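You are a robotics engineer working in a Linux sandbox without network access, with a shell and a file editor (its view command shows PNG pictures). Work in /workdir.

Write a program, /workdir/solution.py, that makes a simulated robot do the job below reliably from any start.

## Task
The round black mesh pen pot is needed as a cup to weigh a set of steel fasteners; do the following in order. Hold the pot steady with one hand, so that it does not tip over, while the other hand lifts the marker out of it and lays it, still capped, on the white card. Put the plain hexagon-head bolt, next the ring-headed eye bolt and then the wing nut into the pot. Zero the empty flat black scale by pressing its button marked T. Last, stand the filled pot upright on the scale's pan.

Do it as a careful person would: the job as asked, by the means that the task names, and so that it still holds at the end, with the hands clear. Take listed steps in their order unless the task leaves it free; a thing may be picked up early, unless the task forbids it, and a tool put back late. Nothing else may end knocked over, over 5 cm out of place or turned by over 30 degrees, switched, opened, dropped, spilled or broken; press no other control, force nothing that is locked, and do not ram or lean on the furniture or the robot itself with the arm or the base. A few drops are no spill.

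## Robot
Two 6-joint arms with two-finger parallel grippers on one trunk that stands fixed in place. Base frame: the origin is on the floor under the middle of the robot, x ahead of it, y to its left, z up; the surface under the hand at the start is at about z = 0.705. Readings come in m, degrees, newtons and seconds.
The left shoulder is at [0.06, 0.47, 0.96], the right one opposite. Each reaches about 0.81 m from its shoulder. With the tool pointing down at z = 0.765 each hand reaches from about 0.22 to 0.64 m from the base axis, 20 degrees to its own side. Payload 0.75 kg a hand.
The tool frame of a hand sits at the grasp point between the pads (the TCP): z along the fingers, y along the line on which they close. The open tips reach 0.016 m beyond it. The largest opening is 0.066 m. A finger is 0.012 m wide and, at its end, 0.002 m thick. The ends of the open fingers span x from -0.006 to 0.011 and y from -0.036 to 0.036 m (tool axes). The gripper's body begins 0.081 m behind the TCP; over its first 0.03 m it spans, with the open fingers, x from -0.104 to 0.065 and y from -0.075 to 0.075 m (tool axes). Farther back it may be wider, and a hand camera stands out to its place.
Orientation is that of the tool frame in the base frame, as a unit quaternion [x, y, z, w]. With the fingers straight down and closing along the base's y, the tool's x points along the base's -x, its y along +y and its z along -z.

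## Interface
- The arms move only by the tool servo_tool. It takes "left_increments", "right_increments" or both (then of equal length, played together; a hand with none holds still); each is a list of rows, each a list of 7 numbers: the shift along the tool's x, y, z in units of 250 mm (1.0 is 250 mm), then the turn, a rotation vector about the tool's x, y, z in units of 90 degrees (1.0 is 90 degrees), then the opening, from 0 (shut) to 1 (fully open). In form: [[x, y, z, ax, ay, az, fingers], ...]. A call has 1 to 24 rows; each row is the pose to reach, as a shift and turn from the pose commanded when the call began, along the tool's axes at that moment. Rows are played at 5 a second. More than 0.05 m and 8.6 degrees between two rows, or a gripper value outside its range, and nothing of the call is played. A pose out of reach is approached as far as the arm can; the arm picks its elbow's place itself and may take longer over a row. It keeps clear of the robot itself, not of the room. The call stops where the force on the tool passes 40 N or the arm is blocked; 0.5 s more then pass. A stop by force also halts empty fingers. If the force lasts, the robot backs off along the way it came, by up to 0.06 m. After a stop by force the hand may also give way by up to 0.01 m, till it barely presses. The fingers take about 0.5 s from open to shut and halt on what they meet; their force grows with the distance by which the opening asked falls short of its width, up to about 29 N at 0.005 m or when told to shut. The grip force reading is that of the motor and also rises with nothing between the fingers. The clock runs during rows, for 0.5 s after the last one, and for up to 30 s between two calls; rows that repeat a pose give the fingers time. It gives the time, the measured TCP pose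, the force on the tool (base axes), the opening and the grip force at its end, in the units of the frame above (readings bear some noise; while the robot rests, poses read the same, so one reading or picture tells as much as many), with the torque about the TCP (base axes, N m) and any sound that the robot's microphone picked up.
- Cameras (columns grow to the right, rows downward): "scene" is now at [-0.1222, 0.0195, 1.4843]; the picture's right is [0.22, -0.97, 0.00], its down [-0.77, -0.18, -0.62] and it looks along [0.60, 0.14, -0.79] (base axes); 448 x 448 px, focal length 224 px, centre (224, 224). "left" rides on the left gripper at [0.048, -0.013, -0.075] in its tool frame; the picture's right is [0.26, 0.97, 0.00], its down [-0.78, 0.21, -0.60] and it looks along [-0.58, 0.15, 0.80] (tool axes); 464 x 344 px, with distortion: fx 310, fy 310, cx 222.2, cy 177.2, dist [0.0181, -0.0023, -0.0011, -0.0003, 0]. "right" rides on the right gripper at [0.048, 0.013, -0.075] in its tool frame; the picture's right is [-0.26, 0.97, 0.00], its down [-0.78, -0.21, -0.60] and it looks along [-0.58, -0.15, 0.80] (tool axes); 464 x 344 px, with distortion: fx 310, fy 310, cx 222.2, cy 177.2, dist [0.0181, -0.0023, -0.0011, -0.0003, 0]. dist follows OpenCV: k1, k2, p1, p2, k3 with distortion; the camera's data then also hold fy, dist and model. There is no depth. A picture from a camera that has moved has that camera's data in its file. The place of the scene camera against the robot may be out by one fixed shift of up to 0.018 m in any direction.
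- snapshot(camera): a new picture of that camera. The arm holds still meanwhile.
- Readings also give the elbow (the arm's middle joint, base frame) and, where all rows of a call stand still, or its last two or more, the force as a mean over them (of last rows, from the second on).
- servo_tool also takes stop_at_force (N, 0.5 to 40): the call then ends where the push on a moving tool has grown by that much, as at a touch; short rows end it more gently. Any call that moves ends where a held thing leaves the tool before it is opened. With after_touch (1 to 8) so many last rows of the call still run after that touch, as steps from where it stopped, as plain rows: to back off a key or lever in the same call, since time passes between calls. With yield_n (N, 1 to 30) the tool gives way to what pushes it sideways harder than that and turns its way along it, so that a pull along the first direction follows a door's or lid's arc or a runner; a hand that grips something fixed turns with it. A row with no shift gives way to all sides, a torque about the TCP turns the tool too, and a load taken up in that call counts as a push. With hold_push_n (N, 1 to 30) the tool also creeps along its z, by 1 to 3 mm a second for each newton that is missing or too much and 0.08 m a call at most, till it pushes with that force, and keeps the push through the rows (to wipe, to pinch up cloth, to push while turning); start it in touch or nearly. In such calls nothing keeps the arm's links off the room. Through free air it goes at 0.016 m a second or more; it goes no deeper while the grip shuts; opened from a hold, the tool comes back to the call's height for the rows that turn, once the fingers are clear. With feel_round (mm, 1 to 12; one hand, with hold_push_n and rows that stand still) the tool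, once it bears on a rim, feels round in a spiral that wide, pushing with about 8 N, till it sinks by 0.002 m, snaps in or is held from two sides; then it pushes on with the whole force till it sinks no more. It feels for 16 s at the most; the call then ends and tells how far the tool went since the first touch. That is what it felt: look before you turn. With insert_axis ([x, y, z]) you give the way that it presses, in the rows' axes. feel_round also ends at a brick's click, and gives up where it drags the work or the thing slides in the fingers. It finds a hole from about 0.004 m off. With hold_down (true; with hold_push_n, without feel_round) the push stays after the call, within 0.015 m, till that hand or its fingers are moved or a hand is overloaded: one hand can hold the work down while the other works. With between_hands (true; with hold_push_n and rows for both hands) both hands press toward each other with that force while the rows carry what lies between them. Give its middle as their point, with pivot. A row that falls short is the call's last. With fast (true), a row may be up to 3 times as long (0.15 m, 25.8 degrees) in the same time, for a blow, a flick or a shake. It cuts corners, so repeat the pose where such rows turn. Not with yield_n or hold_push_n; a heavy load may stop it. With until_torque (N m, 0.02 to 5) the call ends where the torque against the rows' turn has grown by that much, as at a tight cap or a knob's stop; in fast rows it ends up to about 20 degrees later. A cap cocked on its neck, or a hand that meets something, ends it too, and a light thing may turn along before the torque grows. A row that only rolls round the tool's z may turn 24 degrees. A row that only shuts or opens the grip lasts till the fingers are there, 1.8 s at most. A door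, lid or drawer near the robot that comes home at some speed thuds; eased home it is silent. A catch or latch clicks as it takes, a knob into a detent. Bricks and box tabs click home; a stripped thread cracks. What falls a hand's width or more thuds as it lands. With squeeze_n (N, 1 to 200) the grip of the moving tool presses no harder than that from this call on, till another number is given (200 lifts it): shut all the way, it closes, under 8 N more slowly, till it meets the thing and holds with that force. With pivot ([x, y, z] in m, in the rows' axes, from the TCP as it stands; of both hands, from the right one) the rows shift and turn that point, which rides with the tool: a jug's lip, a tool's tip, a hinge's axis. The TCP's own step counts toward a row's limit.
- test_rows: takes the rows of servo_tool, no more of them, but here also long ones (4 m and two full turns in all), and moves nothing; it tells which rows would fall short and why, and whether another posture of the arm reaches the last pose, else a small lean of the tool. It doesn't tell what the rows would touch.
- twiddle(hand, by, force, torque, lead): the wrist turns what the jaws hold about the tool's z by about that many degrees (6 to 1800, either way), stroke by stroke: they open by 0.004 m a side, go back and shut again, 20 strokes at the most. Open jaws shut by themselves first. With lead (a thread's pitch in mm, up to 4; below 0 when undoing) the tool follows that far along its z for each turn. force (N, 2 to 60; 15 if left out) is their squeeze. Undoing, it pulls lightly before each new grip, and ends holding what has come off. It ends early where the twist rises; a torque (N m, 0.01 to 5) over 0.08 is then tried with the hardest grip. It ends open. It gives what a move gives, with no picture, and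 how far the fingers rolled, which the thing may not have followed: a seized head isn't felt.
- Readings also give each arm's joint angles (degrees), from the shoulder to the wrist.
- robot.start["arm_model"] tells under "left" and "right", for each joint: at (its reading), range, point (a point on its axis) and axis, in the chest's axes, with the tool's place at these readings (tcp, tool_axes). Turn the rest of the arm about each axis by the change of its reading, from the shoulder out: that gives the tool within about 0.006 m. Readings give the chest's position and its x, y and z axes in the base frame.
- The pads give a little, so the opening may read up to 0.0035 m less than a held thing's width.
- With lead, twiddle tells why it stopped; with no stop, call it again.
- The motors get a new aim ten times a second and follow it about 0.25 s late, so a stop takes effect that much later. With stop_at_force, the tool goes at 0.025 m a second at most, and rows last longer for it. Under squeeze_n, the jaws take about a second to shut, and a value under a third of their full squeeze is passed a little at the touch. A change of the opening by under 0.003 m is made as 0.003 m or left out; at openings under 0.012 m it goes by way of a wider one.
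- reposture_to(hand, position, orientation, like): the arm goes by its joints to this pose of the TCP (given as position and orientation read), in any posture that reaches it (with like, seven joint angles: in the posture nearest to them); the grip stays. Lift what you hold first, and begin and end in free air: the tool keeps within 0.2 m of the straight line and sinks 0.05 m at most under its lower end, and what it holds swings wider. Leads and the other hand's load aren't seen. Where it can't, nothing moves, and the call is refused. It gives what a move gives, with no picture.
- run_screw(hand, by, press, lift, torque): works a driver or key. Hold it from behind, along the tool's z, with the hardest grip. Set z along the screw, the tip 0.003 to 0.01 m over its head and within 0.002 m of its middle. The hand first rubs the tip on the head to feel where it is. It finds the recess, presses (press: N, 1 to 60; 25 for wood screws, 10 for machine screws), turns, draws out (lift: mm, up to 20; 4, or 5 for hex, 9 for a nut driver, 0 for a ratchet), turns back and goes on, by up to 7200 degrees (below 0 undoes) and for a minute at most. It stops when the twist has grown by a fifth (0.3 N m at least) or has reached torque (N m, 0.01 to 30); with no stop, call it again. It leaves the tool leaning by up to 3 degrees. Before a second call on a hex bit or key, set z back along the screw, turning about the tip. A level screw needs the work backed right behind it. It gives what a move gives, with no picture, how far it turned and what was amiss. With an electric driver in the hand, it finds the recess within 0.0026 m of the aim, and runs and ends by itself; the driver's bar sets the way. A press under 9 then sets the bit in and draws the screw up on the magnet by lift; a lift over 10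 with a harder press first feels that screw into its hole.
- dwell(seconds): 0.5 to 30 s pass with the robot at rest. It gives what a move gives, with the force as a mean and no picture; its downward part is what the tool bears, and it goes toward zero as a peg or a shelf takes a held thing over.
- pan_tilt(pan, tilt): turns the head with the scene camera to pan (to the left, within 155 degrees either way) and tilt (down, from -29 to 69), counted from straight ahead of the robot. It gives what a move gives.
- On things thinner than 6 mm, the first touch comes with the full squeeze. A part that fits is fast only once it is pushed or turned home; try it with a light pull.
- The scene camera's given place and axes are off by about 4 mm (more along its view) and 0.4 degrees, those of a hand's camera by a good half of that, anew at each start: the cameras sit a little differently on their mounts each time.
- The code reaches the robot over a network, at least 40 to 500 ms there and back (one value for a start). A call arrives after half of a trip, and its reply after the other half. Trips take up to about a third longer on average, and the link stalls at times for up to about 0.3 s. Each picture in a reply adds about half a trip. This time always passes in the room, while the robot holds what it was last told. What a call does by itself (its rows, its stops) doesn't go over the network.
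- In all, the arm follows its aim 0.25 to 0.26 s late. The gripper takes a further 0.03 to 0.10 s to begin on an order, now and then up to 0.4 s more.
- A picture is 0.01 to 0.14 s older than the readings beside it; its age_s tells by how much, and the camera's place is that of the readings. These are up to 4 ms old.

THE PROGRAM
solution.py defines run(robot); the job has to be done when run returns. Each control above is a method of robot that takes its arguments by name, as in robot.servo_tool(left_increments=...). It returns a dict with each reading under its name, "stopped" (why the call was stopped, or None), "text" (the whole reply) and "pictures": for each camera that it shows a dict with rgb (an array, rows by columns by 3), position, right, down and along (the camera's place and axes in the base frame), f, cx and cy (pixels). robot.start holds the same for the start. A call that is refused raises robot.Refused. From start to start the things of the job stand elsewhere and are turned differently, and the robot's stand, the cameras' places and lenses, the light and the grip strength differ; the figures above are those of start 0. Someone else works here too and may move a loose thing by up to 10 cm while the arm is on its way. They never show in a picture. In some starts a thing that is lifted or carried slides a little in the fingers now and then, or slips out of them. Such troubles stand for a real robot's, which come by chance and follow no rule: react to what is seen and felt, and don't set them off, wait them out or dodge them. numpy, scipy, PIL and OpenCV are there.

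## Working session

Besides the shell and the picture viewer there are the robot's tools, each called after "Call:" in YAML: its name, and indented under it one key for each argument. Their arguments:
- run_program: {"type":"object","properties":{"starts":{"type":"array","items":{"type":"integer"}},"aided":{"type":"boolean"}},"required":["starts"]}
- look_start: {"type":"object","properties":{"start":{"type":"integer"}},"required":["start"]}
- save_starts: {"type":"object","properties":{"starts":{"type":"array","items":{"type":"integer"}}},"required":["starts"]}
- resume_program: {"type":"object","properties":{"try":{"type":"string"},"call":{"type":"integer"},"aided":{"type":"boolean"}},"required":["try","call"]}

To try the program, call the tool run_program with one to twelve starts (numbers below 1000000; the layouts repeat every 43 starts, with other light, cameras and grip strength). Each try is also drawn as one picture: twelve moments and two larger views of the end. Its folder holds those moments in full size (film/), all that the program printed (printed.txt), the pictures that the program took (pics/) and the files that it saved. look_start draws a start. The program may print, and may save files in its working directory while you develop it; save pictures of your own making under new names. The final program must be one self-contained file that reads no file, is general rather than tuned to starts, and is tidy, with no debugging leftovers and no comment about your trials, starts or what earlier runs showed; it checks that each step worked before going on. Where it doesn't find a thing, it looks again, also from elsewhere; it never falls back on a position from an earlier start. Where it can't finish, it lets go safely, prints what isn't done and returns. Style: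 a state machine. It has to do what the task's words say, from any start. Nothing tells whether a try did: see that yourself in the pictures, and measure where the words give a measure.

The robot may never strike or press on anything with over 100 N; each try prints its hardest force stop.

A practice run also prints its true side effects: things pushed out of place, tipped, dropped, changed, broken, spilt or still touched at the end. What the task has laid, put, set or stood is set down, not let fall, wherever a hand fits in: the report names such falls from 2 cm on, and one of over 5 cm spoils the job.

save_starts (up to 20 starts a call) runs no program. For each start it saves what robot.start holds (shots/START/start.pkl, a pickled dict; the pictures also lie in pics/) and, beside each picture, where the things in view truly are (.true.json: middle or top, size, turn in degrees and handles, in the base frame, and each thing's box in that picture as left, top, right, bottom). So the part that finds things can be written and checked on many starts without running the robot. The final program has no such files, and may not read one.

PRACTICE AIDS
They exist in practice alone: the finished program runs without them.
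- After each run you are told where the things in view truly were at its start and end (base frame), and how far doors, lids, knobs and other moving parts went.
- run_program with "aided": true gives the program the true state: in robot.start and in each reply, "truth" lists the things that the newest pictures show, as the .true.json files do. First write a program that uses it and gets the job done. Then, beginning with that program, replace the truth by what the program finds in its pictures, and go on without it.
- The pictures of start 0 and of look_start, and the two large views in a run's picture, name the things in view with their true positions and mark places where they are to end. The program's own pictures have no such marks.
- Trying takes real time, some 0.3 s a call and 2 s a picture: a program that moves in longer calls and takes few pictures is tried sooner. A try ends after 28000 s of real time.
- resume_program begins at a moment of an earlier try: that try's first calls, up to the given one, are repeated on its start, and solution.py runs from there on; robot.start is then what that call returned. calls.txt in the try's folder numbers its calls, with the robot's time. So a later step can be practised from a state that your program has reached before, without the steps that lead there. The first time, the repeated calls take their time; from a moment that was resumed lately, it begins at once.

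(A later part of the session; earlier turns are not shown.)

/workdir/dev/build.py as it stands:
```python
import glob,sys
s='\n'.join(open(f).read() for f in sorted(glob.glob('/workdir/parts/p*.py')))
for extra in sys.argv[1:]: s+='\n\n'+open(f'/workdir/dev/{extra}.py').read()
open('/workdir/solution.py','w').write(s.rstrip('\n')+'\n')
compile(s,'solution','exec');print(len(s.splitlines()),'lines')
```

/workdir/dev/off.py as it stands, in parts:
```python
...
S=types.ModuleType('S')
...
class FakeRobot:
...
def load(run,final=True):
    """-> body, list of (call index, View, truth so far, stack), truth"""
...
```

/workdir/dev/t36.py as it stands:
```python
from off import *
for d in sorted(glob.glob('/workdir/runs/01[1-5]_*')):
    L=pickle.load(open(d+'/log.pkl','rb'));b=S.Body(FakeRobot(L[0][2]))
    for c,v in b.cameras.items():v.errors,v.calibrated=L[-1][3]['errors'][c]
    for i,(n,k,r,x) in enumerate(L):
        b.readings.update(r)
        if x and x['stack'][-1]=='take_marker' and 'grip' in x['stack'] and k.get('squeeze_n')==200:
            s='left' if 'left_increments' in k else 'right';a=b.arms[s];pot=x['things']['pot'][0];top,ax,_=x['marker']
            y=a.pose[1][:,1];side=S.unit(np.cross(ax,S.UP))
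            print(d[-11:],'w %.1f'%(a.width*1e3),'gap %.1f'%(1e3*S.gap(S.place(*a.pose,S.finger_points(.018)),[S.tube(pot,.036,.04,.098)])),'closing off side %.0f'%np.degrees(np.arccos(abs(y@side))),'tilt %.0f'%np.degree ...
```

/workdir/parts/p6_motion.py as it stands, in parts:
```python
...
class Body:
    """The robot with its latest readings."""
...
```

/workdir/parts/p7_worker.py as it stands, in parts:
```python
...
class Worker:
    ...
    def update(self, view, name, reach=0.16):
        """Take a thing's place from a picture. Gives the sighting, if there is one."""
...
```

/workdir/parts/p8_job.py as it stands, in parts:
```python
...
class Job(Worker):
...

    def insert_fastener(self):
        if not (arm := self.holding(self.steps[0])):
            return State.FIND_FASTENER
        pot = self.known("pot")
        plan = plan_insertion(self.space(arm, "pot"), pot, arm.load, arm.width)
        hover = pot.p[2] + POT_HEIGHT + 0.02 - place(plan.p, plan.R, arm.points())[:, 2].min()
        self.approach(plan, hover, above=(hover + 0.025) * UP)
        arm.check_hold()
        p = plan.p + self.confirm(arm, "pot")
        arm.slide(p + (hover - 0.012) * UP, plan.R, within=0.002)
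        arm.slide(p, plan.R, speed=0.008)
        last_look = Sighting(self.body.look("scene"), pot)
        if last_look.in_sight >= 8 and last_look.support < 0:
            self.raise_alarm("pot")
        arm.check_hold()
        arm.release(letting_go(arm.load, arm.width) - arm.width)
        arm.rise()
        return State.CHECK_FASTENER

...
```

```bash
cd /workdir/dev; cat > t38.py <<'E'
from off import *
run,a,b,name=sys.argv[1],int(sys.argv[2]),int(sys.argv[3]),sys.argv[4]
L=pickle.load(open(f'/workdir/runs/{run}/log.pkl','rb'));B=S.Body(FakeRobot(L[0][2]))
for c,v in B.cameras.items():v.errors,v.calibrated=L[-1][3]['errors'][c]
for i,(n,k,r,x) in enumerate(L[:b+1]):
    B.readings.update(r)
    if i<a or n!='servo_tool':continue
    s='left' if 'left_increments' in k else 'right';arm=B.arms[s];p,R=arm.pose
    t=[(t['centre'],t['yaw'],t['tilt']) for t in r.get('truth',[]) if t['name']==name]
    print(i,x['stack'][-3:-1],s[0],'end',p+R@S.FINGER_END,'w %.1f'%(arm.width*1e3),r[s+'_ft_force'],t)
print('z',R[:,2],'y',R[:,1],np.degrees(np.arctan2(R[1,1],R[0,1])))
E
python3 t38.py 015_start24 150 163 "wing nut"; python3 t38.py 015_start24 178 183 "wing nut"; python3 t38.py 015_start36 162 174 "wing nut";  python3 t38.py 015_start36 189 193 "wing nut"
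```

```text
150 ['approach', 'pick'] r end [ 0.657 -0.18   0.745] w 30.0 [-22.5, -9.2, 6.0] [([0.655, -0.178, 0.715], 109.0, 0)]
152 ['lower', 'pick'] r end [ 0.658 -0.181  0.72 ] w 30.0 [-23.1, -9.3, 7.1] [([0.655, -0.178, 0.715], 109.0, 0)]
153 ['lower', 'pick'] r end [ 0.662 -0.181  0.717] w 30.0 [7.5, 3.3, 3.1] [([0.655, -0.178, 0.715], 109.0, 0)]
154 ['lower', 'pick'] r end [ 0.66  -0.182  0.715] w 29.7 [15.1, 8.9, 2.5] [([0.655, -0.178, 0.715], 109.0, 0)]
155 ['lower', 'pick'] r end [ 0.66  -0.182  0.715] w 29.4 [-1.1, -1.0, 6.3] [([0.655, -0.178, 0.715], 109.0, 0)]
156 ['lower', 'pick'] r end [ 0.659 -0.182  0.715] w 29.8 [-15.3, -6.8, 6.5] [([0.655, -0.178, 0.715], 109.0, 0)]
157 ['set_fingers', 'pick'] r end [ 0.658 -0.183  0.713] w 18.9 [-21.3, -9.4, 7.0] [([0.654, -0.178, 0.715], 104.0, 0)]
158 ['lower', 'pick'] r end [ 0.661 -0.182  0.715] w 18.9 [6.4, 3.0, 3.0] [([0.658, -0.178, 0.715], 99.0, 0)]
159 ['lower', 'pick'] r end [ 0.661 -0.182  0.713] w 18.7 [15.3, 5.7, 5.2] [([0.658, -0.178, 0.715], 99.0, 0)]
160 ['lower', 'pick'] r end [ 0.66  -0.182  0.713] w 18.4 [4.8, 2.3, 7.5] [([0.658, -0.178, 0.715], 99.0, 0)]
161 ['lower', 'pick'] r end [ 0.659 -0.183  0.713] w 18.6 [-13.9, -7.5, 7.3] [([0.657, -0.178, 0.715], 98.0, 0)]
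162 ['grip', 'pick'] r end [ 0.657 -0.182  0.709] w 0.0 [-10.2, -4.3, 5.4] [([0.667, -0.186, 0.716], 22.0, 28)]
163 ['grip', 'pick'] r end [ 0.661 -0.184  0.713] w 18.6 [-1.1, -1.8, 0.6] [([0.678, -0.186, 0.715], 42.0, 0)]
z [ 0.444  0.288 -0.848] y [-0.895  0.188 -0.404] 168.10788248005431
178 ['lower', 'pick'] r end [ 0.687 -0.188  0.713] w 18.6 [24.7, 12.4, -5.6] [([0.682, -0.19, 0.715], 40.0, 0)]
179 ['lower', 'pick'] r end [ 0.687 -0.188  0.713] w 18.7 [-16.8, -8.8, 11.2] [([0.682, -0.19, 0.715], 40.0, 0)]
180 ['lower', 'pick'] r end [ 0.685 -0.189  0.713] w 18.7 [-4.2, -4.3, 0.7] [([0.682, -0.19, 0.715], 40.0, 0)]
181 ['grip', 'pick'] r end [ 0.685 -0.189  0.714] w 11.5 [-3.6, -2.2, -0.1] [([0.68, -0.187, 0.716], 44.0, 18)]
182 ['rise', 'pick'] r end [ 0.678 -0.192  0.774] w 11.5 [23.2, 12.3, -10.5] [([0.673, -0.19, 0.776], 43.0, 18)]
183 ['rise', 'pick'] r end [ 0.676 -0.189  0.781] w 11.5 [7.1, 4.3, -8.8] [([0.671, -0.187, 0.784], 43.0, 18)]
z [ 0.563  0.159 -0.811] y [-0.644  0.699 -0.311] 132.66500851097868
163 ['lower', 'pick'] l end [0.548 0.166 0.715] w 30.0 [-15.8, 8.8, 6.0] [([0.552, 0.164, 0.715], -177.0, 0)]
164 ['lower', 'pick'] l end [0.552 0.165 0.716] w 30.0 [11.8, -6.2, -4.5] [([0.552, 0.164, 0.715], -177.0, 0)]
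165 ['lower', 'pick'] l end [0.551 0.165 0.712] w 30.0 [3.8, -2.4, 4.6] [([0.552, 0.164, 0.715], -177.0, 0)]
166 ['lower', 'pick'] l end [0.549 0.166 0.708] w 30.0 [-6.5, 3.6, 5.1] [([0.552, 0.164, 0.715], -177.0, 0)]
167 ['lower', 'pick'] l end [0.55  0.166 0.708] w 30.3 [-22.0, 10.8, 11.9] [([0.552, 0.164, 0.715], -177.0, 0)]
168 ['lower', 'pick'] l end [0.551 0.166 0.708] w 30.0 [8.7, -5.3, 6.3] [([0.552, 0.164, 0.715], -177.0, 0)]
169 ['set_fingers', 'pick'] l end [0.552 0.166 0.708] w 19.2 [1.7, -2.6, 4.8] [([0.552, 0.164, 0.715], -177.0, 5)]
170 ['lower', 'pick'] l end [0.551 0.166 0.708] w 19.2 [1.6, -1.4, -2.4] [([0.552, 0.164, 0.715], -177.0, 0)]
171 ['lower', 'pick'] l end [0.551 0.167 0.708] w 19.6 [-5.4, 3.4, 8.9] [([0.552, 0.164, 0.715], -177.0, 1)]
172 ['lower', 'pick'] l end [0.551 0.167 0.708] w 19.2 [10.1, -6.3, -3.3] [([0.552, 0.165, 0.715], -177.0, 1)]
173 ['grip', 'pick'] l end [0.554 0.168 0.712] w 0.0 [6.1, -3.8, -0.6] [([0.552, 0.16, 0.715], 160.0, 0)]
174 ['grip', 'pick'] l end [0.554 0.168 0.712] w 18.9 [-3.6, 2.5, 0.1] [([0.554, 0.155, 0.715], 169.0, 0)]
z [ 0.112 -0.286 -0.952] y [-0.307  0.901 -0.307] 108.80556916911374
189 ['lower', 'pick'] l end [0.557 0.154 0.707] w 18.9 [17.4, -7.7, -8.5] [([0.556, 0.156, 0.715], 150.0, 0)]
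190 ['lower', 'pick'] l end [0.557 0.154 0.707] w 18.9 [18.2, -9.0, -6.5] [([0.556, 0.156, 0.715], 150.0, 0)]
191 ['lower', 'pick'] l end [0.556 0.154 0.707] w 18.9 [2.6, -1.9, -5.1] [([0.556, 0.156, 0.715], 150.0, 0)]
192 ['grip', 'pick'] l end [0.557 0.153 0.708] w 11.8 [10.3, -4.6, 0.3] [([0.555, 0.154, 0.715], 140.0, 6)]
193 ['rise', 'pick'] l end [0.552 0.156 0.781] w 11.8 [12.8, -7.7, -8.5] [([0.551, 0.156, 0.788], 140.0, 7)]
z [ 0.142 -0.388 -0.91 ] y [-0.651 -0.73   0.21 ] -131.7121968713458
```

```bash
cd /workdir; python3 dev/build.py harness; python3 -c "import ast;ast.parse(open('solution.py').read())"
```

```text
2350 lines
```

Call:
run_program:
  starts: [33,41,87,89,90,93,94,96,99,100,103,105]
  aided: true

```text
start 33: the program ran to its end; ended at 786 s after 345 calls; force stops 0; side effects: none; picture: runs/016_start33/film.png
truly, at the start (base frame, m): pen pot middle [0.45, 0.05, 0.754], turned -90.0 degrees; marker middle [0.439, 0.05, 0.768], turned -180.0 degrees; test card middle [0.255, 0.103, 0.706], turned -123.0 degrees; eye bolt middle [0.484, -0.049, 0.709], turned 62.0 degrees; wing nut middle [0.593, 0.126, 0.715], turned -79.0 degrees; parts scale pan top [0.438, 0.28, 0.723], turned -90.0 degrees; marker cap middle [0.419, 0.05, 0.816], turned -180.0 degrees; scanner power key middle [0.498, -0.211, 0.775], slid to -0.0 (shut 0.0, open 0.002); parts scale middle [0.42, 0.28, 0.714], turned -90.0 degrees; scanner scan key middle [0.538, -0.211, 0.775], slid to -0.0 (shut 0.0, open 0.002); battery latch middle [0.705, -0.206, 0.811], turned to 0.0 degrees (shut 0.0, open 90.0); red scanner panel middle [0.62, -0.251, 0.755], turned -90.0 degrees
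truly, at the end (base frame, m): pen pot middle [0.438, 0.279, 0.772], turned -105.0 degrees; marker middle [0.247, 0.099, 0.716], turned -33.0 degrees; test card middle [0.253, 0.105, 0.706], turned -123.0 degrees; bolt middle [0.434, 0.277, 0.735], turned 130.0 degrees; eye bolt middle [0.435, 0.279, 0.753], turned -98.0 degrees; wing nut middle [0.442, 0.304, 0.752], turned 170.0 degrees; parts scale tare button middle [0.334, 0.225, 0.724], slid to -0.0 (shut 0.0, open 0.002); parts scale pan top [0.438, 0.28, 0.723], turned -90.0 degrees; parts scale middle [0.42, 0.28, 0.714], turned -90.0 degrees; scanner power key middle [0.498, -0.211, 0.775], slid to -0.0 (shut 0.0, open 0.002); lens shutter middle [0.607, -0.376, 0.742], slid to 0.0 (shut 0.0, open 0.034); marker cap middle [0.275, 0.143, 0.716], turned -33.0 degrees
truly, parts that move: scanner power key slides from 0 (shut) to 2 (open) mm: -0 at the start, -0 to -0 on the way, -0 at the end; scanner scan key slides from 0 (shut) to 2 (open) mm: -0 at the start, -0 to -0 on the way, -0 at the end; battery latch turns from 0 (shut) to 90 (open) degrees: 0 at the start, 0 to 0 on the way, 0 at the end; parts scale tare button slides from 0 (shut) to 2 (open) mm: -0 at the start, -0 to 2 on the way, -0 at the end; laptop space key slides from 0 (shut) to 2 (open) mm: -0 at the start, -0 to -0 on the way, -0 at the end; laptop enter key slides from 0 (shut) to 2 (open) mm: -0 at the start, -0 to -0 on the way, -0 at the end; laptop lid turns from 0 (shut) to 110 (open) degrees: 110.2 at the start, 110.2 to 110.2 on the way, 110.2 at the end; laptop power key slides from 0 (shut) to 2 (open) mm: -0 at the start, -0 to -0 on the way, -0 at the end
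INSERT_FASTENER: the left arm has stopped: stopped in row 12 (left hand): the held thing left the tool; the commanded pose is now the measured one
The job is done.
calls 346 pics 73 cpu 67 moves 1

start 41: the program ran to its end; ended at 617 s after 278 calls; force stops 0; side effects: none; picture: runs/016_start41/film.png
truly, at the start (base frame, m): pen pot middle [0.45, 0.05, 0.754], turned -90.0 degrees; marker middle [0.439, 0.05, 0.768], turned -180.0 degrees; test card middle [0.315, 0.084, 0.706], turned 173.0 degrees; bolt middle [0.261, -0.032, 0.714], turned -40.0 degrees; eye bolt middle [0.378, -0.057, 0.709], turned -60.0 degrees; parts scale pan top [0.438, 0.28, 0.723], turned -90.0 degrees; marker cap middle [0.419, 0.05, 0.816], turned -180.0 degrees; scanner power key middle [0.498, -0.211, 0.775], slid to -0.0 (shut 0.0, open 0.002); scanner scan key middle [0.538, -0.211, 0.775], slid to -0.0 (shut 0.0, open 0.002); parts scale middle [0.42, 0.28, 0.714], turned -90.0 degrees; red scanner panel middle [0.62, -0.251, 0.755], turned -90.0 degrees; battery latch middle [0.705, -0.206, 0.811], turned to 0.0 degrees (shut 0.0, open 90.0)
truly, at the end (base frame, m): pen pot middle [0.433, 0.279, 0.772], turned -90.0 degrees; marker middle [0.314, 0.095, 0.716], turned -52.0 degrees; test card middle [0.316, 0.085, 0.706], turned 172.0 degrees; bolt middle [0.435, 0.285, 0.736], turned 15.0 degrees; eye bolt middle [0.434, 0.278, 0.753], turned 91.0 degrees; wing nut middle [0.411, 0.26, 0.737], turned 131.0 degrees; parts scale tare button middle [0.334, 0.225, 0.724], slid to -0.0 (shut 0.0, open 0.002); parts scale pan top [0.438, 0.28, 0.723], turned -90.0 degrees; parts scale middle [0.42, 0.28, 0.714], turned -90.0 degrees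; scanner power key middle [0.498, -0.211, 0.775], slid to -0.0 (shut 0.0, open 0.002); scanner scan key middle [0.538, -0.211, 0.775], slid to -0.0 (shut 0.0, open 0.002); lens shutter middle [0.607, -0.376, 0.742], slid to 0.0 (shut 0.0, open 0.034)
truly, parts that move: scanner power key slides from 0 (shut) to 2 (open) mm: -0 at the start, -0 to -0 on the way, -0 at the end; scanner scan key slides from 0 (shut) to 2 (open) mm: -0 at the start, -0 to -0 on the way, -0 at the end; battery latch turns from 0 (shut) to 90 (open) degrees: 0 at the start, 0 to 0 on the way, 0 at the end; parts scale tare button slides from 0 (shut) to 2 (open) mm: -0 at the start, -0 to 1.9 on the way, -0 at the end; laptop space key slides from 0 (shut) to 2 (open) mm: -0 at the start, -0 to -0 on the way, -0 at the end; laptop escape key slides from 0 (shut) to 2 (open) mm: -0 at the start, -0 to -0 on the way, -0 at the end; laptop lid turns from 0 (shut) to 110 (open) degrees: 110.2 at the start, 110.2 to 110.2 on the way, 110.2 at the end; laptop enter key slides from 0 (shut) to 2 (open) mm: -0 at the start, -0 to -0 on the way, -0 at the end
PICK_FASTENER: the bolt is not seen in its place
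The job is done.
calls 279 pics 64 cpu 62 moves 0

start 87: the program ran to its end; ended at 550 s after 236 calls; force stops 0; side effects: none; picture: runs/016_start87/film.png
truly, at the start (base frame, m): pen pot middle [0.495, 0.071, 0.754], turned -45.0 degrees; marker middle [0.487, 0.063, 0.768], turned -135.0 degrees; test card middle [0.267, -0.021, 0.706], turned 102.0 degrees; bolt middle [0.457, -0.197, 0.714], turned 160.0 degrees; eye bolt middle [0.425, -0.11, 0.709], turned -158.0 degrees; wing nut middle [0.59, 0.139, 0.715], turned -121.0 degrees; parts scale pan top [0.324, 0.225, 0.723], turned -45.0 degrees; marker cap middle [0.473, 0.049, 0.816], turned -135.0 degrees; parts scale middle [0.311, 0.212, 0.714], turned -45.0 degrees
truly, at the end (base frame, m): pen pot middle [0.323, 0.226, 0.772], turned -48.0 degrees; marker middle [0.263, -0.024, 0.716], turned -170.0 degrees; test card middle [0.271, -0.02, 0.706], turned 101.0 degrees; bolt middle [0.333, 0.216, 0.755], turned -46.0 degrees; eye bolt middle [0.331, 0.244, 0.767], turned 90.0 degrees; wing nut middle [0.3, 0.221, 0.732], turned -79.0 degrees; parts scale tare button middle [0.289, 0.112, 0.724], slid to -0.0 (shut 0.0, open 0.002); parts scale pan top [0.324, 0.225, 0.723], turned -45.0 degrees; laptop space key middle [0.355, 0.561, 0.738], slid to -0.0 (shut 0.0, open 0.002); laptop middle [0.386, 0.553, 0.725], turned -42.0 degrees; laptop lid middle [0.533, 0.671, 0.872], turned to 110.2 degrees (shut 0.0, open 110.0); parts scale middle [0.311, 0.212, 0.714], turned -45.0 degrees
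truly, parts that move: laptop space key slides from 0 (shut) to 2 (open) mm: -0 at the start, -0 to -0 on the way, -0 at the end; laptop enter key slides from 0 (shut) to 2 (open) mm: -0 at the start, -0 to -0 on the way, -0 at the end; laptop lid turns from 0 (shut) to 110 (open) degrees: 110.2 at the start, 110.2 to 110.2 on the way, 110.2 at the end; laptop power key slides from 0 (shut) to 2 (open) mm: -0 at the start, -0 to -0 on the way, -0 at the end; parts scale tare button slides from 0 (shut) to 2 (open) mm: -0 at the start, -0 to 2 on the way, -0 at the end; scanner power key slides from 0 (shut) to 2 (open) mm: -0 at the start, -0 to -0 on the way, -0 at the end; scanner scan key slides from 0 (shut) to 2 (open) mm: -0 at the start, -0 to -0 on the way, -0 at the end; laptop escape key slides from 0 (shut) to 2 (open) mm: -0 at the start, -0 to -0 on the way, -0 at the end
The job is done.
calls 237 pics 48 cpu 35 moves 0

start 89: the program ran to its end; ended at 495 s after 226 calls; force stops 0; side effects: none; picture: runs/016_start89/film.png
truly, at the start (base frame, m): pen pot middle [0.495, 0.071, 0.754], turned -45.0 degrees; marker middle [0.487, 0.063, 0.768], turned -135.0 degrees; test card middle [0.309, -0.087, 0.706], turned -59.0 degrees; bolt middle [0.402, 0.008, 0.714], turned 76.0 degrees; eye bolt middle [0.481, -0.045, 0.709], turned -75.0 degrees; wing nut middle [0.584, 0.167, 0.715], turned 39.0 degrees; parts scale pan top [0.324, 0.225, 0.723], turned -45.0 degrees; marker cap middle [0.473, 0.049, 0.816], turned -135.0 degrees; parts scale middle [0.311, 0.212, 0.714], turned -45.0 degrees; scanner power key middle [0.713, -0.08, 0.775], slid to -0.0 (shut 0.0, open 0.002)
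truly, at the end (base frame, m): pen pot middle [0.323, 0.226, 0.772], turned -43.0 degrees; marker middle [0.308, -0.081, 0.718], turned 121.0 degrees; test card middle [0.312, -0.083, 0.706], turned -59.0 degrees; bolt middle [0.321, 0.221, 0.733], turned -5.0 degrees; eye bolt middle [0.328, 0.226, 0.754], turned 88.0 degrees; wing nut middle [0.302, 0.213, 0.742], turned -64.0 degrees; parts scale tare button middle [0.289, 0.112, 0.724], slid to -0.0 (shut 0.0, open 0.002); parts scale pan top [0.324, 0.225, 0.723], turned -45.0 degrees; laptop space key middle [0.355, 0.561, 0.738], slid to -0.0 (shut 0.0, open 0.002); laptop middle [0.386, 0.553, 0.725], turned -42.0 degrees; laptop lid middle [0.533, 0.671, 0.872], turned to 110.2 degrees (shut 0.0, open 110.0); parts scale middle [0.311, 0.212, 0.714], turned -45.0 degrees
truly, parts that move: scanner power key slides from 0 (shut) to 2 (open) mm: -0 at the start, -0 to -0 on the way, -0 at the end; laptop space key slides from 0 (shut) to 2 (open) mm: -0 at the start, -0 to -0 on the way, -0 at the end; laptop enter key slides from 0 (shut) to 2 (open) mm: -0 at the start, -0 to -0 on the way, -0 at the end; laptop lid turns from 0 (shut) to 110 (open) degrees: 110.2 at the start, 110.2 to 110.2 on the way, 110.2 at the end; parts scale tare button slides from 0 (shut) to 2 (open) mm: -0 at the start, -0 to 2 on the way, -0 at the end; scanner scan key slides from 0 (shut) to 2 (open) mm: -0 at the start, -0 to -0 on the way, -0 at the end; battery latch turns from 0 (shut) to 90 (open) degrees: 0 at the start, 0 to 0 on the way, 0 at the end; laptop escape key slides from 0 (shut) to 2 (open) mm: -0 at the start, -0 to -0 on the way, -0 at the end
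The job is done.
calls 227 pics 45 cpu 34 moves 0

start 90: the program ran to its end; ended at 604 s after 284 calls; force stops 0; side effects: none; picture: runs/016_start90/film.png
truly, at the start (base frame, m): pen pot middle [0.495, 0.071, 0.754], turned -45.0 degrees; marker middle [0.487, 0.063, 0.768], turned -135.0 degrees; test card middle [0.36, 0.009, 0.706], turned 121.0 degrees; bolt middle [0.502, -0.167, 0.714], turned -59.0 degrees; eye bolt middle [0.603, -0.105, 0.709], turned -87.0 degrees; wing nut middle [0.63, 0.196, 0.715], turned -122.0 degrees; parts scale pan top [0.324, 0.225, 0.723], turned -45.0 degrees; marker cap middle [0.473, 0.049, 0.816], turned -135.0 degrees; parts scale middle [0.311, 0.212, 0.714], turned -45.0 degrees; scanner power key middle [0.713, -0.08, 0.775], slid to -0.0 (shut 0.0, open 0.002)
truly, at the end (base frame, m): pen pot middle [0.321, 0.225, 0.772], turned -46.0 degrees; marker middle [0.362, 0.016, 0.716], turned -149.0 degrees; test card middle [0.365, 0.013, 0.706], turned 120.0 degrees; bolt middle [0.315, 0.211, 0.736], turned 164.0 degrees; eye bolt middle [0.319, 0.238, 0.764], turned 56.0 degrees; wing nut middle [0.33, 0.212, 0.744], turned 165.0 degrees; parts scale pan top [0.324, 0.225, 0.723], turned -45.0 degrees; laptop space key middle [0.355, 0.561, 0.738], slid to -0.0 (shut 0.0, open 0.002); laptop middle [0.386, 0.553, 0.725], turned -42.0 degrees; laptop lid middle [0.533, 0.671, 0.872], turned to 110.2 degrees (shut 0.0, open 110.0); parts scale middle [0.311, 0.212, 0.714], turned -45.0 degrees
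truly, parts that move: scanner power key slides from 0 (shut) to 2 (open) mm: -0 at the start, -0 to -0 on the way, -0 at the end; laptop space key slides from 0 (shut) to 2 (open) mm: -0 at the start, -0 to -0 on the way, -0 at the end; laptop lid turns from 0 (shut) to 110 (open) degrees: 110.2 at the start, 110.2 to 110.2 on the way, 110.2 at the end; parts scale tare button slides from 0 (shut) to 2 (open) mm: -0 at the start, -0 to 2 on the way, -0 at the end; scanner scan key slides from 0 (shut) to 2 (open) mm: -0 at the start, -0 to -0 on the way, -0 at the end; battery latch turns from 0 (shut) to 90 (open) degrees: 0 at the start, 0 to 0 on the way, 0 at the end; laptop enter key slides from 0 (shut) to 2 (open) mm: -0 at the start, -0 to -0 on the way, -0 at the end; laptop power key slides from 0 (shut) to 2 (open) mm: -0 at the start, -0 to -0 on the way, -0 at the end
PICK_FASTENER: the right arm has stopped: stopped in row 8 (right hand): the held thing left the tool; the commanded pose is now the measured one
PICK_FASTENER: the eye bolt is not seen in its place
The job is done.
calls 285 pics 56 cpu 38 moves 0

start 93: the program ran to its end; ended at 544 s after 259 calls; force stops 0; side effects: none; picture: runs/016_start93/film.png
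truly, at the start (base frame, m): pen pot middle [0.495, 0.071, 0.754], turned -45.0 degrees; test card middle [0.31, -0.066, 0.706], turned -123.0 degrees; bolt middle [0.445, -0.083, 0.714], turned -6.0 degrees; eye bolt middle [0.623, -0.186, 0.709], turned -86.0 degrees; wing nut middle [0.534, 0.207, 0.715], turned -48.0 degrees; parts scale pan top [0.324, 0.225, 0.723], turned -45.0 degrees; marker cap middle [0.473, 0.049, 0.816], turned -135.0 degrees; parts scale middle [0.311, 0.212, 0.714], turned -45.0 degrees
truly, at the end (base frame, m): pen pot middle [0.322, 0.223, 0.772], turned -45.0 degrees; marker middle [0.315, -0.04, 0.716], turned -9.0 degrees; test card middle [0.314, -0.063, 0.706], turned -122.0 degrees; bolt middle [0.33, 0.224, 0.736], turned 87.0 degrees; eye bolt middle [0.323, 0.223, 0.754], turned 173.0 degrees; wing nut middle [0.308, 0.207, 0.733], turned -49.0 degrees; parts scale tare button middle [0.289, 0.113, 0.724], slid to -0.0 (shut 0.0, open 0.002); parts scale pan top [0.324, 0.225, 0.723], turned -45.0 degrees; laptop space key middle [0.355, 0.561, 0.738], slid to -0.0 (shut 0.0, open 0.002); laptop middle [0.385, 0.553, 0.725], turned -42.0 degrees; laptop lid middle [0.533, 0.671, 0.872], turned to 110.2 degrees (shut 0.0, open 110.0); parts scale middle [0.311, 0.212, 0.714], turned -45.0 degrees
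truly, parts that move: laptop space key slides from 0 (shut) to 2 (open) mm: -0 at the start, -0 to -0 on the way, -0 at the end; laptop enter key slides from 0 (shut) to 2 (open) mm: -0 at the start, -0 to -0 on the way, -0 at the end; laptop lid turns from 0 (shut) to 110 (open) degrees: 110.2 at the start, 110.2 to 110.2 on the way, 110.2 at the end; parts scale tare button slides from 0 (shut) to 2 (open) mm: -0 at the start, -0 to 1.9 on the way, -0 at the end; scanner power key slides from 0 (shut) to 2 (open) mm: -0 at the start, -0 to -0 on the way, -0 at the end; scanner scan key slides from 0 (shut) to 2 (open) mm: -0 at the start, -0 to -0 on the way, -0 at the end; battery latch turns from 0 (shut) to 90 (open) degrees: 0 at the start, 0 to 0 on the way, 0 at the end; laptop escape key slides from 0 (shut) to 2 (open) mm: -0 at the start, -0 to -0 on the way, -0 at the end
TAKE_MARKER: the marker is not where it was
PICK_FASTENER: the bolt is not seen in its place
The job is done.
calls 260 pics 59 cpu 45 moves 0

start 94: the program ran to its end; ended at 572 s after 253 calls; force stops 0; side effects: none; picture: runs/016_start94/film.png
truly, at the start (base frame, m): pen pot middle [0.45, 0.05, 0.754], turned -90.0 degrees; marker middle [0.439, 0.05, 0.768], turned -180.0 degrees; test card middle [0.243, 0.065, 0.706], turned 103.0 degrees; bolt middle [0.336, 0.069, 0.714], turned -63.0 degrees; eye bolt middle [0.37, -0.173, 0.709], turned -70.0 degrees; wing nut middle [0.686, 0.193, 0.715], turned 10.0 degrees; parts scale tare button middle [0.334, 0.225, 0.724], slid to -0.0 (shut 0.0, open 0.002); parts scale pan top [0.438, 0.28, 0.723], turned -90.0 degrees; scanner power key middle [0.498, -0.211, 0.775], slid to -0.0 (shut 0.0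, open 0.002); scanner scan key middle [0.538, -0.211, 0.775], slid to -0.0 (shut 0.0, open 0.002); parts scale middle [0.42, 0.28, 0.714], turned -90.0 degrees
truly, at the end (base frame, m): pen pot middle [0.44, 0.279, 0.772], turned -94.0 degrees; marker middle [0.246, 0.076, 0.716], turned 13.0 degrees; test card middle [0.25, 0.067, 0.706], turned 103.0 degrees; bolt middle [0.455, 0.285, 0.734], turned 102.0 degrees; eye bolt middle [0.439, 0.286, 0.761], turned 84.0 degrees; wing nut middle [0.436, 0.253, 0.738], turned 14.0 degrees; parts scale tare button middle [0.334, 0.225, 0.724], slid to -0.0 (shut 0.0, open 0.002); parts scale pan top [0.438, 0.28, 0.723], turned -90.0 degrees; parts scale middle [0.42, 0.28, 0.714], turned -90.0 degrees; scanner power key middle [0.498, -0.211, 0.775], slid to -0.0 (shut 0.0, open 0.002); scanner scan key middle [0.538, -0.211, 0.775], slid to -0.0 (shut 0.0, open 0.002); lens shutter middle [0.607, -0.376, 0.742], slid to 0.0 (shut 0.0, open 0.034)
truly, parts that move: parts scale tare button slides from 0 (shut) to 2 (open) mm: -0 at the start, -0 to 2 on the way, -0 at the end; scanner power key slides from 0 (shut) to 2 (open) mm: -0 at the start, -0 to -0 on the way, -0 at the end; scanner scan key slides from 0 (shut) to 2 (open) mm: -0 at the start, -0 to -0 on the way, -0 at the end; laptop space key slides from 0 (shut) to 2 (open) mm: -0 at the start, -0 to -0 on the way, -0 at the end; laptop power key slides from 0 (shut) to 2 (open) mm: -0 at the start, -0 to -0 on the way, -0 at the end; laptop lid turns from 0 (shut) to 110 (open) degrees: 110.2 at the start, 110.2 to 110.3 on the way, 110.3 at the end; battery latch turns from 0 (shut) to 90 (open) degrees: 0 at the start, 0 to 0 on the way, 0 at the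 end; laptop enter key slides from 0 (shut) to 2 (open) mm: -0 at the start, -0 to -0 on the way, -0 at the end
PICK_FASTENER: the right hand did not get hold of the eye bolt
The job is done.
calls 254 pics 46 cpu 50 moves 0

start 96: the program ran to its end; ended at 575 s after 249 calls; force stops 0; side effects: none; picture: runs/016_start96/film.png
truly, at the start (base frame, m): pen pot middle [0.495, 0.071, 0.754], turned -45.0 degrees; test card middle [0.337, -0.016, 0.706], turned -133.0 degrees; bolt middle [0.376, -0.139, 0.714], turned 137.0 degrees; eye bolt middle [0.561, -0.158, 0.709], turned -67.0 degrees; wing nut middle [0.668, 0.157, 0.715], turned 78.0 degrees; parts scale pan top [0.324, 0.225, 0.723], turned -45.0 degrees; marker cap middle [0.473, 0.049, 0.816], turned -135.0 degrees; parts scale middle [0.311, 0.212, 0.714], turned -45.0 degrees; laptop enter key middle [0.483, 0.496, 0.738], slid to -0.0 (shut 0.0, open 0.002)
truly, at the end (base frame, m): pen pot middle [0.326, 0.224, 0.772], turned -42.0 degrees; marker middle [0.341, -0.007, 0.718], turned 62.0 degrees; test card middle [0.339, -0.013, 0.706], turned -133.0 degrees; bolt middle [0.331, 0.239, 0.755], turned 22.0 degrees; eye bolt middle [0.325, 0.224, 0.753], turned 106.0 degrees; wing nut middle [0.328, 0.207, 0.757], turned -51.0 degrees; parts scale tare button middle [0.289, 0.112, 0.724], slid to -0.0 (shut 0.0, open 0.002); parts scale pan top [0.324, 0.225, 0.723], turned -45.0 degrees; laptop space key middle [0.355, 0.561, 0.738], slid to -0.0 (shut 0.0, open 0.002); laptop middle [0.386, 0.553, 0.725], turned -42.0 degrees; laptop lid middle [0.533, 0.671, 0.872], turned to 110.2 degrees (shut 0.0, open 110.0); parts scale middle [0.311, 0.212,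 0.714], turned -45.0 degrees
truly, parts that move: laptop enter key slides from 0 (shut) to 2 (open) mm: -0 at the start, -0 to -0 on the way, -0 at the end; laptop space key slides from 0 (shut) to 2 (open) mm: -0 at the start, -0 to -0 on the way, -0 at the end; laptop lid turns from 0 (shut) to 110 (open) degrees: 110.2 at the start, 110.2 to 110.2 on the way, 110.2 at the end; parts scale tare button slides from 0 (shut) to 2 (open) mm: -0 at the start, -0 to 2 on the way, -0 at the end; scanner power key slides from 0 (shut) to 2 (open) mm: -0 at the start, -0 to -0 on the way, -0 at the end; scanner scan key slides from 0 (shut) to 2 (open) mm: -0 at the start, -0 to -0 on the way, -0 at the end; battery latch turns from 0 (shut) to 90 (open) degrees: 0 at the start, 0 to 0 on the way, 0 at the end; laptop power key slides from 0 (shut) to 2 (open) mm: -0 at the start, -0 to -0 on the way, -0 at the end
The job is done.
calls 250 pics 54 cpu 39 moves 0

start 99: the program ran to its end; ended at 542 s after 252 calls; force stops 0; side effects: none; picture: runs/016_start99/film.png
truly, at the start (base frame, m): pen pot middle [0.495, 0.071, 0.754], turned -45.0 degrees; marker middle [0.487, 0.063, 0.768], turned -135.0 degrees; test card middle [0.398, 0.018, 0.706], turned 140.0 degrees; bolt middle [0.523, -0.242, 0.714], turned -39.0 degrees; eye bolt middle [0.603, -0.104, 0.709], turned 101.0 degrees; wing nut middle [0.562, 0.234, 0.715], turned -157.0 degrees; parts scale pan top [0.324, 0.225, 0.723], turned -45.0 degrees; marker cap middle [0.473, 0.049, 0.816], turned -135.0 degrees; parts scale middle [0.311, 0.212, 0.714], turned -45.0 degrees; laptop enter key middle [0.483, 0.496, 0.738], slid to -0.0 (shut 0.0, open 0.002); laptop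 middle [0.386, 0.553, 0.725], turned -42.0 degrees; scanner power key middle [0.713, -0.08, 0.775], slid to -0.0 (shut 0.0, open 0.002)
truly, at the end (base frame, m): pen pot middle [0.323, 0.226, 0.772], turned -43.0 degrees; marker middle [0.387, 0.022, 0.716], turned -145.0 degrees; test card middle [0.393, 0.013, 0.706], turned 139.0 degrees; bolt middle [0.329, 0.231, 0.736], turned 84.0 degrees; eye bolt middle [0.324, 0.229, 0.756], turned -179.0 degrees; wing nut middle [0.307, 0.213, 0.733], turned 130.0 degrees; parts scale tare button middle [0.289, 0.112, 0.724], slid to -0.0 (shut 0.0, open 0.002); parts scale pan top [0.324, 0.225, 0.723], turned -45.0 degrees; laptop space key middle [0.355, 0.561, 0.738], slid to -0.0 (shut 0.0, open 0.002); laptop middle [0.386, 0.553, 0.725], turned -42.0 degrees; laptop lid middle [0.533, 0.671, 0.872], turned to 110.2 degrees (shut 0.0, open 110.0); parts scale middle [0.311, 0.212, 0.714], turned -45.0 degrees
truly, parts that move: laptop enter key slides from 0 (shut) to 2 (open) mm: -0 at the start, -0 to -0 on the way, -0 at the end; scanner power key slides from 0 (shut) to 2 (open) mm: -0 at the start, -0 to -0 on the way, -0 at the end; laptop space key slides from 0 (shut) to 2 (open) mm: -0 at the start, -0 to -0 on the way, -0 at the end; laptop lid turns from 0 (shut) to 110 (open) degrees: 110.2 at the start, 110.2 to 110.2 on the way, 110.2 at the end; parts scale tare button slides from 0 (shut) to 2 (open) mm: -0 at the start, -0 to 2 on the way, -0 at the end; scanner scan key slides from 0 (shut) to 2 (open) mm: -0 at the start, -0 to -0 on the way, -0 at the end
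PICK_FASTENER: the wing nut is not seen in its place
The job is done.
calls 253 pics 53 cpu 47 moves 0

start 100: the program ran to its end; ended at 525 s after 238 calls; force stops 0; side effects: none; picture: runs/016_start100/film.png
truly, at the start (base frame, m): pen pot middle [0.495, 0.071, 0.754], turned -45.0 degrees; marker middle [0.487, 0.063, 0.768], turned -135.0 degrees; test card middle [0.308, -0.038, 0.706], turned 153.0 degrees; bolt middle [0.51, -0.009, 0.714], turned -139.0 degrees; eye bolt middle [0.588, -0.081, 0.709], turned -13.0 degrees; wing nut middle [0.602, 0.25, 0.715], turned -95.0 degrees; parts scale pan top [0.324, 0.225, 0.723], turned -45.0 degrees; marker cap middle [0.473, 0.049, 0.816], turned -135.0 degrees; parts scale middle [0.311, 0.212, 0.714], turned -45.0 degrees; scanner power key middle [0.713, -0.08, 0.775], slid to -0.0 (shut 0.0, open 0.002); scanner scan key middle [0.742, -0.052, 0.775], slid to -0.0 (shut 0.0, open 0.002)
truly, at the end (base frame, m): pen pot middle [0.325, 0.226, 0.772], turned -40.0 degrees; marker middle [0.295, -0.04, 0.716], turned -117.0 degrees; test card middle [0.304, -0.046, 0.706], turned 151.0 degrees; bolt middle [0.327, 0.231, 0.736], turned 84.0 degrees; eye bolt middle [0.325, 0.228, 0.755], turned -156.0 degrees; wing nut middle [0.301, 0.217, 0.739], turned 125.0 degrees; parts scale tare button middle [0.289, 0.112, 0.724], slid to -0.0 (shut 0.0, open 0.002); parts scale pan top [0.324, 0.225, 0.723], turned -45.0 degrees; laptop space key middle [0.355, 0.561, 0.738], slid to -0.0 (shut 0.0, open 0.002); laptop middle [0.386, 0.553, 0.725], turned -42.0 degrees; laptop enter key middle [0.483, 0.496, 0.738], slid to -0.0 (shut 0.0, open 0.002); laptop lid middle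 [0.533, 0.671, 0.872], turned to 110.2 degrees (shut 0.0, open 110.0); parts scale middle [0.311, 0.212, 0.714], turned -45.0 degrees
truly, parts that move: scanner power key slides from 0 (shut) to 2 (open) mm: -0 at the start, -0 to -0 on the way, -0 at the end; scanner scan key slides from 0 (shut) to 2 (open) mm: -0 at the start, -0 to -0 on the way, -0 at the end; laptop space key slides from 0 (shut) to 2 (open) mm: -0 at the start, -0 to -0 on the way, -0 at the end; laptop enter key slides from 0 (shut) to 2 (open) mm: -0 at the start, -0 to -0 on the way, -0 at the end; laptop lid turns from 0 (shut) to 110 (open) degrees: 110.2 at the start, 110.2 to 110.2 on the way, 110.2 at the end; parts scale tare button slides from 0 (shut) to 2 (open) mm: -0 at the start, -0 to 2 on the way, -0 at the end; battery latch turns from 0 (shut) to 90 (open) degrees: 0 at the start, 0 to 0 on the way, 0 at the end; laptop escape key slides from 0 (shut) to 2 (open) mm: -0 at the start, -0 to -0 on the way, -0 at the end
The job is done.
calls 239 pics 50 cpu 38 moves 0

start 103: the program ran to its end; ended at 526 s after 261 calls; force stops 0; side effects: none; picture: runs/016_start103/film.png
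truly, at the start (base frame, m): pen pot middle [0.495, 0.071, 0.754], turned -45.0 degrees; marker middle [0.487, 0.063, 0.768], turned -135.0 degrees; test card middle [0.337, -0.063, 0.706], turned -34.0 degrees; bolt middle [0.419, -0.188, 0.714], turned -31.0 degrees; eye bolt middle [0.563, -0.161, 0.709], turned -27.0 degrees; wing nut middle [0.598, 0.337, 0.715], turned -97.0 degrees; parts scale pan top [0.324, 0.225, 0.723], turned -45.0 degrees; marker cap middle [0.473, 0.049, 0.816], turned -135.0 degrees; parts scale middle [0.311, 0.212, 0.714], turned -45.0 degrees
truly, at the end (base frame, m): pen pot middle [0.325, 0.224, 0.772], turned -40.0 degrees; marker middle [0.33, -0.069, 0.716], turned -120.0 degrees; test card middle [0.337, -0.063, 0.706], turned -34.0 degrees; bolt middle [0.341, 0.229, 0.755], turned -131.0 degrees; eye bolt middle [0.321, 0.229, 0.755], turned 27.0 degrees; wing nut middle [0.32, 0.198, 0.737], turned -15.0 degrees; parts scale tare button middle [0.289, 0.112, 0.724], slid to -0.0 (shut 0.0, open 0.002); parts scale pan top [0.324, 0.225, 0.723], turned -45.0 degrees; laptop space key middle [0.355, 0.561, 0.738], slid to -0.0 (shut 0.0, open 0.002); laptop middle [0.386, 0.553, 0.725], turned -42.0 degrees; laptop enter key middle [0.483, 0.496, 0.738], slid to -0.0 (shut 0.0, open 0.002); laptop lid middle [0.533, 0.671, 0.872], turned to 110.2 degrees (shut 0.0, open 110.0); parts scale middle [0.311, 0.212, 0.714], turned -45.0 degrees
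truly, parts that move: laptop space key slides from 0 (shut) to 2 (open) mm: -0 at the start, -0 to -0 on the way, -0 at the end; laptop enter key slides from 0 (shut) to 2 (open) mm: -0 at the start, -0 to -0 on the way, -0 at the end; laptop lid turns from 0 (shut) to 110 (open) degrees: 110.2 at the start, 110.2 to 110.2 on the way, 110.2 at the end; parts scale tare button slides from 0 (shut) to 2 (open) mm: -0 at the start, -0 to 2 on the way, -0 at the end; scanner power key slides from 0 (shut) to 2 (open) mm: -0 at the start, -0 to -0 on the way, -0 at the end; scanner scan key slides from 0 (shut) to 2 (open) mm: -0 at the start, -0 to -0 on the way, -0 at the end; battery latch turns from 0 (shut) to 90 (open) degrees: 0 at the start, 0 to 0 on the way, 0 at the end; laptop escape key slides from 0 (shut) to 2 (open) mm: -0 at the start, -0 to -0 on the way, -0 at the end
The job is done.
calls 262 pics 54 cpu 36 moves 0

start 105: the program ran to its end; ended at 504 s after 250 calls; force stops 0; side effects: none; picture: runs/016_start105/film.png
truly, at the start (base frame, m): pen pot middle [0.495, 0.071, 0.754], turned -45.0 degrees; test card middle [0.339, -0.083, 0.706], turned -17.0 degrees; bolt middle [0.479, -0.171, 0.714], turned 175.0 degrees; eye bolt middle [0.54, -0.107, 0.709], turned -101.0 degrees; wing nut middle [0.521, 0.286, 0.715], turned -93.0 degrees; parts scale pan top [0.324, 0.225, 0.723], turned -45.0 degrees; marker cap middle [0.473, 0.049, 0.816], turned -135.0 degrees; parts scale middle [0.311, 0.212, 0.714], turned -45.0 degrees; laptop enter key middle [0.483, 0.496, 0.738], slid to -0.0 (shut 0.0, open 0.002); laptop middle [0.386, 0.553, 0.725], turned -42.0 degrees; laptop space key middle [0.355, 0.561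, 0.738], slid to -0.0 (shut 0.0, open 0.002)
truly, at the end (base frame, m): pen pot middle [0.328, 0.226, 0.772], turned -31.0 degrees; marker middle [0.336, -0.077, 0.716], turned -123.0 degrees; test card middle [0.339, -0.081, 0.706], turned -17.0 degrees; bolt middle [0.333, 0.229, 0.755], turned 51.0 degrees; eye bolt middle [0.323, 0.226, 0.76], turned 105.0 degrees; wing nut middle [0.305, 0.223, 0.732], turned 140.0 degrees; parts scale tare button middle [0.289, 0.112, 0.724], slid to -0.0 (shut 0.0, open 0.002); parts scale pan top [0.324, 0.225, 0.723], turned -45.0 degrees; laptop space key middle [0.355, 0.561, 0.738], slid to -0.0 (shut 0.0, open 0.002); laptop middle [0.386, 0.553, 0.725], turned -42.0 degrees; laptop lid middle [0.533, 0.671, 0.872], turned to 110.2 degrees (shut 0.0, open 110.0); parts scale middle [0.311, 0.212, 0.714], turned -45.0 degrees
truly, parts that move: laptop enter key slides from 0 (shut) to 2 (open) mm: -0 at the start, -0 to -0 on the way, -0 at the end; laptop space key slides from 0 (shut) to 2 (open) mm: -0 at the start, -0 to -0 on the way, -0 at the end; laptop lid turns from 0 (shut) to 110 (open) degrees: 110.2 at the start, 110.2 to 110.2 on the way, 110.2 at the end; parts scale tare button slides from 0 (shut) to 2 (open) mm: -0 at the start, -0 to 2 on the way, -0 at the end; scanner power key slides from 0 (shut) to 2 (open) mm: -0 at the start, -0 to -0 on the way, -0 at the end; scanner scan key slides from 0 (shut) to 2 (open) mm: -0 at the start, -0 to -0 on the way, -0 at the end; battery latch turns from 0 (shut) to 90 (open) degrees: 0 at the start, 0 to 0 on the way, 0 at the end; laptop escape key slides from 0 (shut) to 2 (open) mm: -0 at the start, -0 to -0 on the way, -0 at the end
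PICK_FASTENER: the right arm has stopped: stopped in row 7 (right hand): the held thing left the tool; the commanded pose is now the measured one
The job is done.
calls 251 pics 48 cpu 38 moves 0
```

```bash
cd /workdir/dev; sed -i 's/01\[1-5\]_/016_/' t36.py; python3 t36.py; cat > t39.py <<'E'
"""true jumps of things while no hand holds them, and falls"""
from off import *
for d in sorted(glob.glob('/workdir/runs/%s_*'%sys.argv[1])):
    L=pickle.load(open(d+'/log.pkl','rb'));T={};o=[];falls=[]
    for i,(n,k,r,x) in enumerate(L):
        for t in r.get('truth',[]):
            nm=t['name']
            if nm in('bolt','eye bolt','wing nut','test card','parts scale','pen pot','marker'):
                if nm in T and x:
                    dd=np.subtract(t['centre'],T[nm]['centre']);held=[h for h,_ in x['arms'].values()]
                    if 'release' in x['stack'] and x['stack'][-1]=='insert_fastener' and nm==x['step'][0]:falls.append('%s %.0f'%(nm[0],-1e3*dd[2]))
                    elif np.linalg.norm(dd)>.015 and not any(h and h in nm for h in held) and 'pot' not in held and T[nm]['centre'][2]<.72+.04*(nm=='pen pot'):o.append((i,x['stack'][-1][:6],nm,T[nm]['centre'][:2],t['centre']))
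                T[nm]=t
    print(d[-8:],falls,o)
E
python3 t39.py 016
```

```text
16_start100 w 16.8 gap 11.5 closing off side 48 tilt 23 top 34 then [16.8, 16.8]
16_start103 w 16.6 gap 7.9 closing off side 1 tilt 31 top 25 then [16.6, 16.6]
16_start105 w 19.2 gap 4.5 closing off side 50 tilt 29 top 27 then [19.2, 19.2]
016_start33 w 19.3 gap 2.2 closing off side 82 tilt 31 top 26 then [19.3, 19.3]
016_start41 w 18.9 gap 3.5 closing off side 88 tilt 30 top 27 then [18.9, 18.9]
016_start87 w 16.6 gap 13.1 closing off side 46 tilt 24 top 33 then [16.6, 16.6]
016_start89 w 16.9 gap 4.9 closing off side 19 tilt 30 top 27 then [16.9, 16.9]
016_start90 w 17.3 gap 9.5 closing off side 38 tilt 28 top 29 then [17.3, 17.0]
016_start93 w 18.2 gap 11.5 closing off side 31 tilt 23 top 34 then [16.4, 16.4]
016_start94 w 17.0 gap 9.3 closing off side 52 tilt 23 top 34 then [17.0, 17.0]
016_start96 w 16.7 gap 7.8 closing off side 21 tilt 30 top 27 then [16.5, 16.5]
016_start99 w 16.6 gap 12.6 closing off side 44 tilt 21 top 36 then [16.6, 16.6]
start100 ['b 79', 'e 71', 'w 59'] []
start103 ['b 55', 'e 50', 'w 65'] []
start105 ['b 52', 'e 40', 'w 10'] []
_start33 ['b 58', 'e 29', 'w 43'] [(165, 'pick_f', 'eye bolt', [0.484, -0.049], [0.5, -0.055, 0.711])]
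_start41 ['b 59', 'e 22', 'w 59'] [(100, 'pick_f', 'bolt', [0.261, -0.032], [0.203, 0.045, 0.714])]
_start87 ['b 52', 'e 30', 'w 67'] []
_start89 ['b 67', 'e 38', 'w 54'] []
_start90 ['b 61', 'e 32', 'w 45'] [(155, 'pick_f', 'eye bolt', [0.603, -0.105], [0.547, -0.067, 0.709])]
_start93 ['b 74', 'e 16', 'w 65'] [(104, 'pick_f', 'bolt', [0.445, -0.083], [0.478, -0.151, 0.714])]
_start94 ['b 63', 'e 25', 'w 45'] [(133, 'pick_f', 'eye bolt', [0.37, -0.173], [0.294, -0.129, 0.709])]
_start96 ['b 43', 'e 42', 'w 36'] []
_start99 ['b 82', 'e 69', 'w 53'] [(165, 'pick_f', 'wing nut', [0.562, 0.234], [0.516, 0.273, 0.715])]
```

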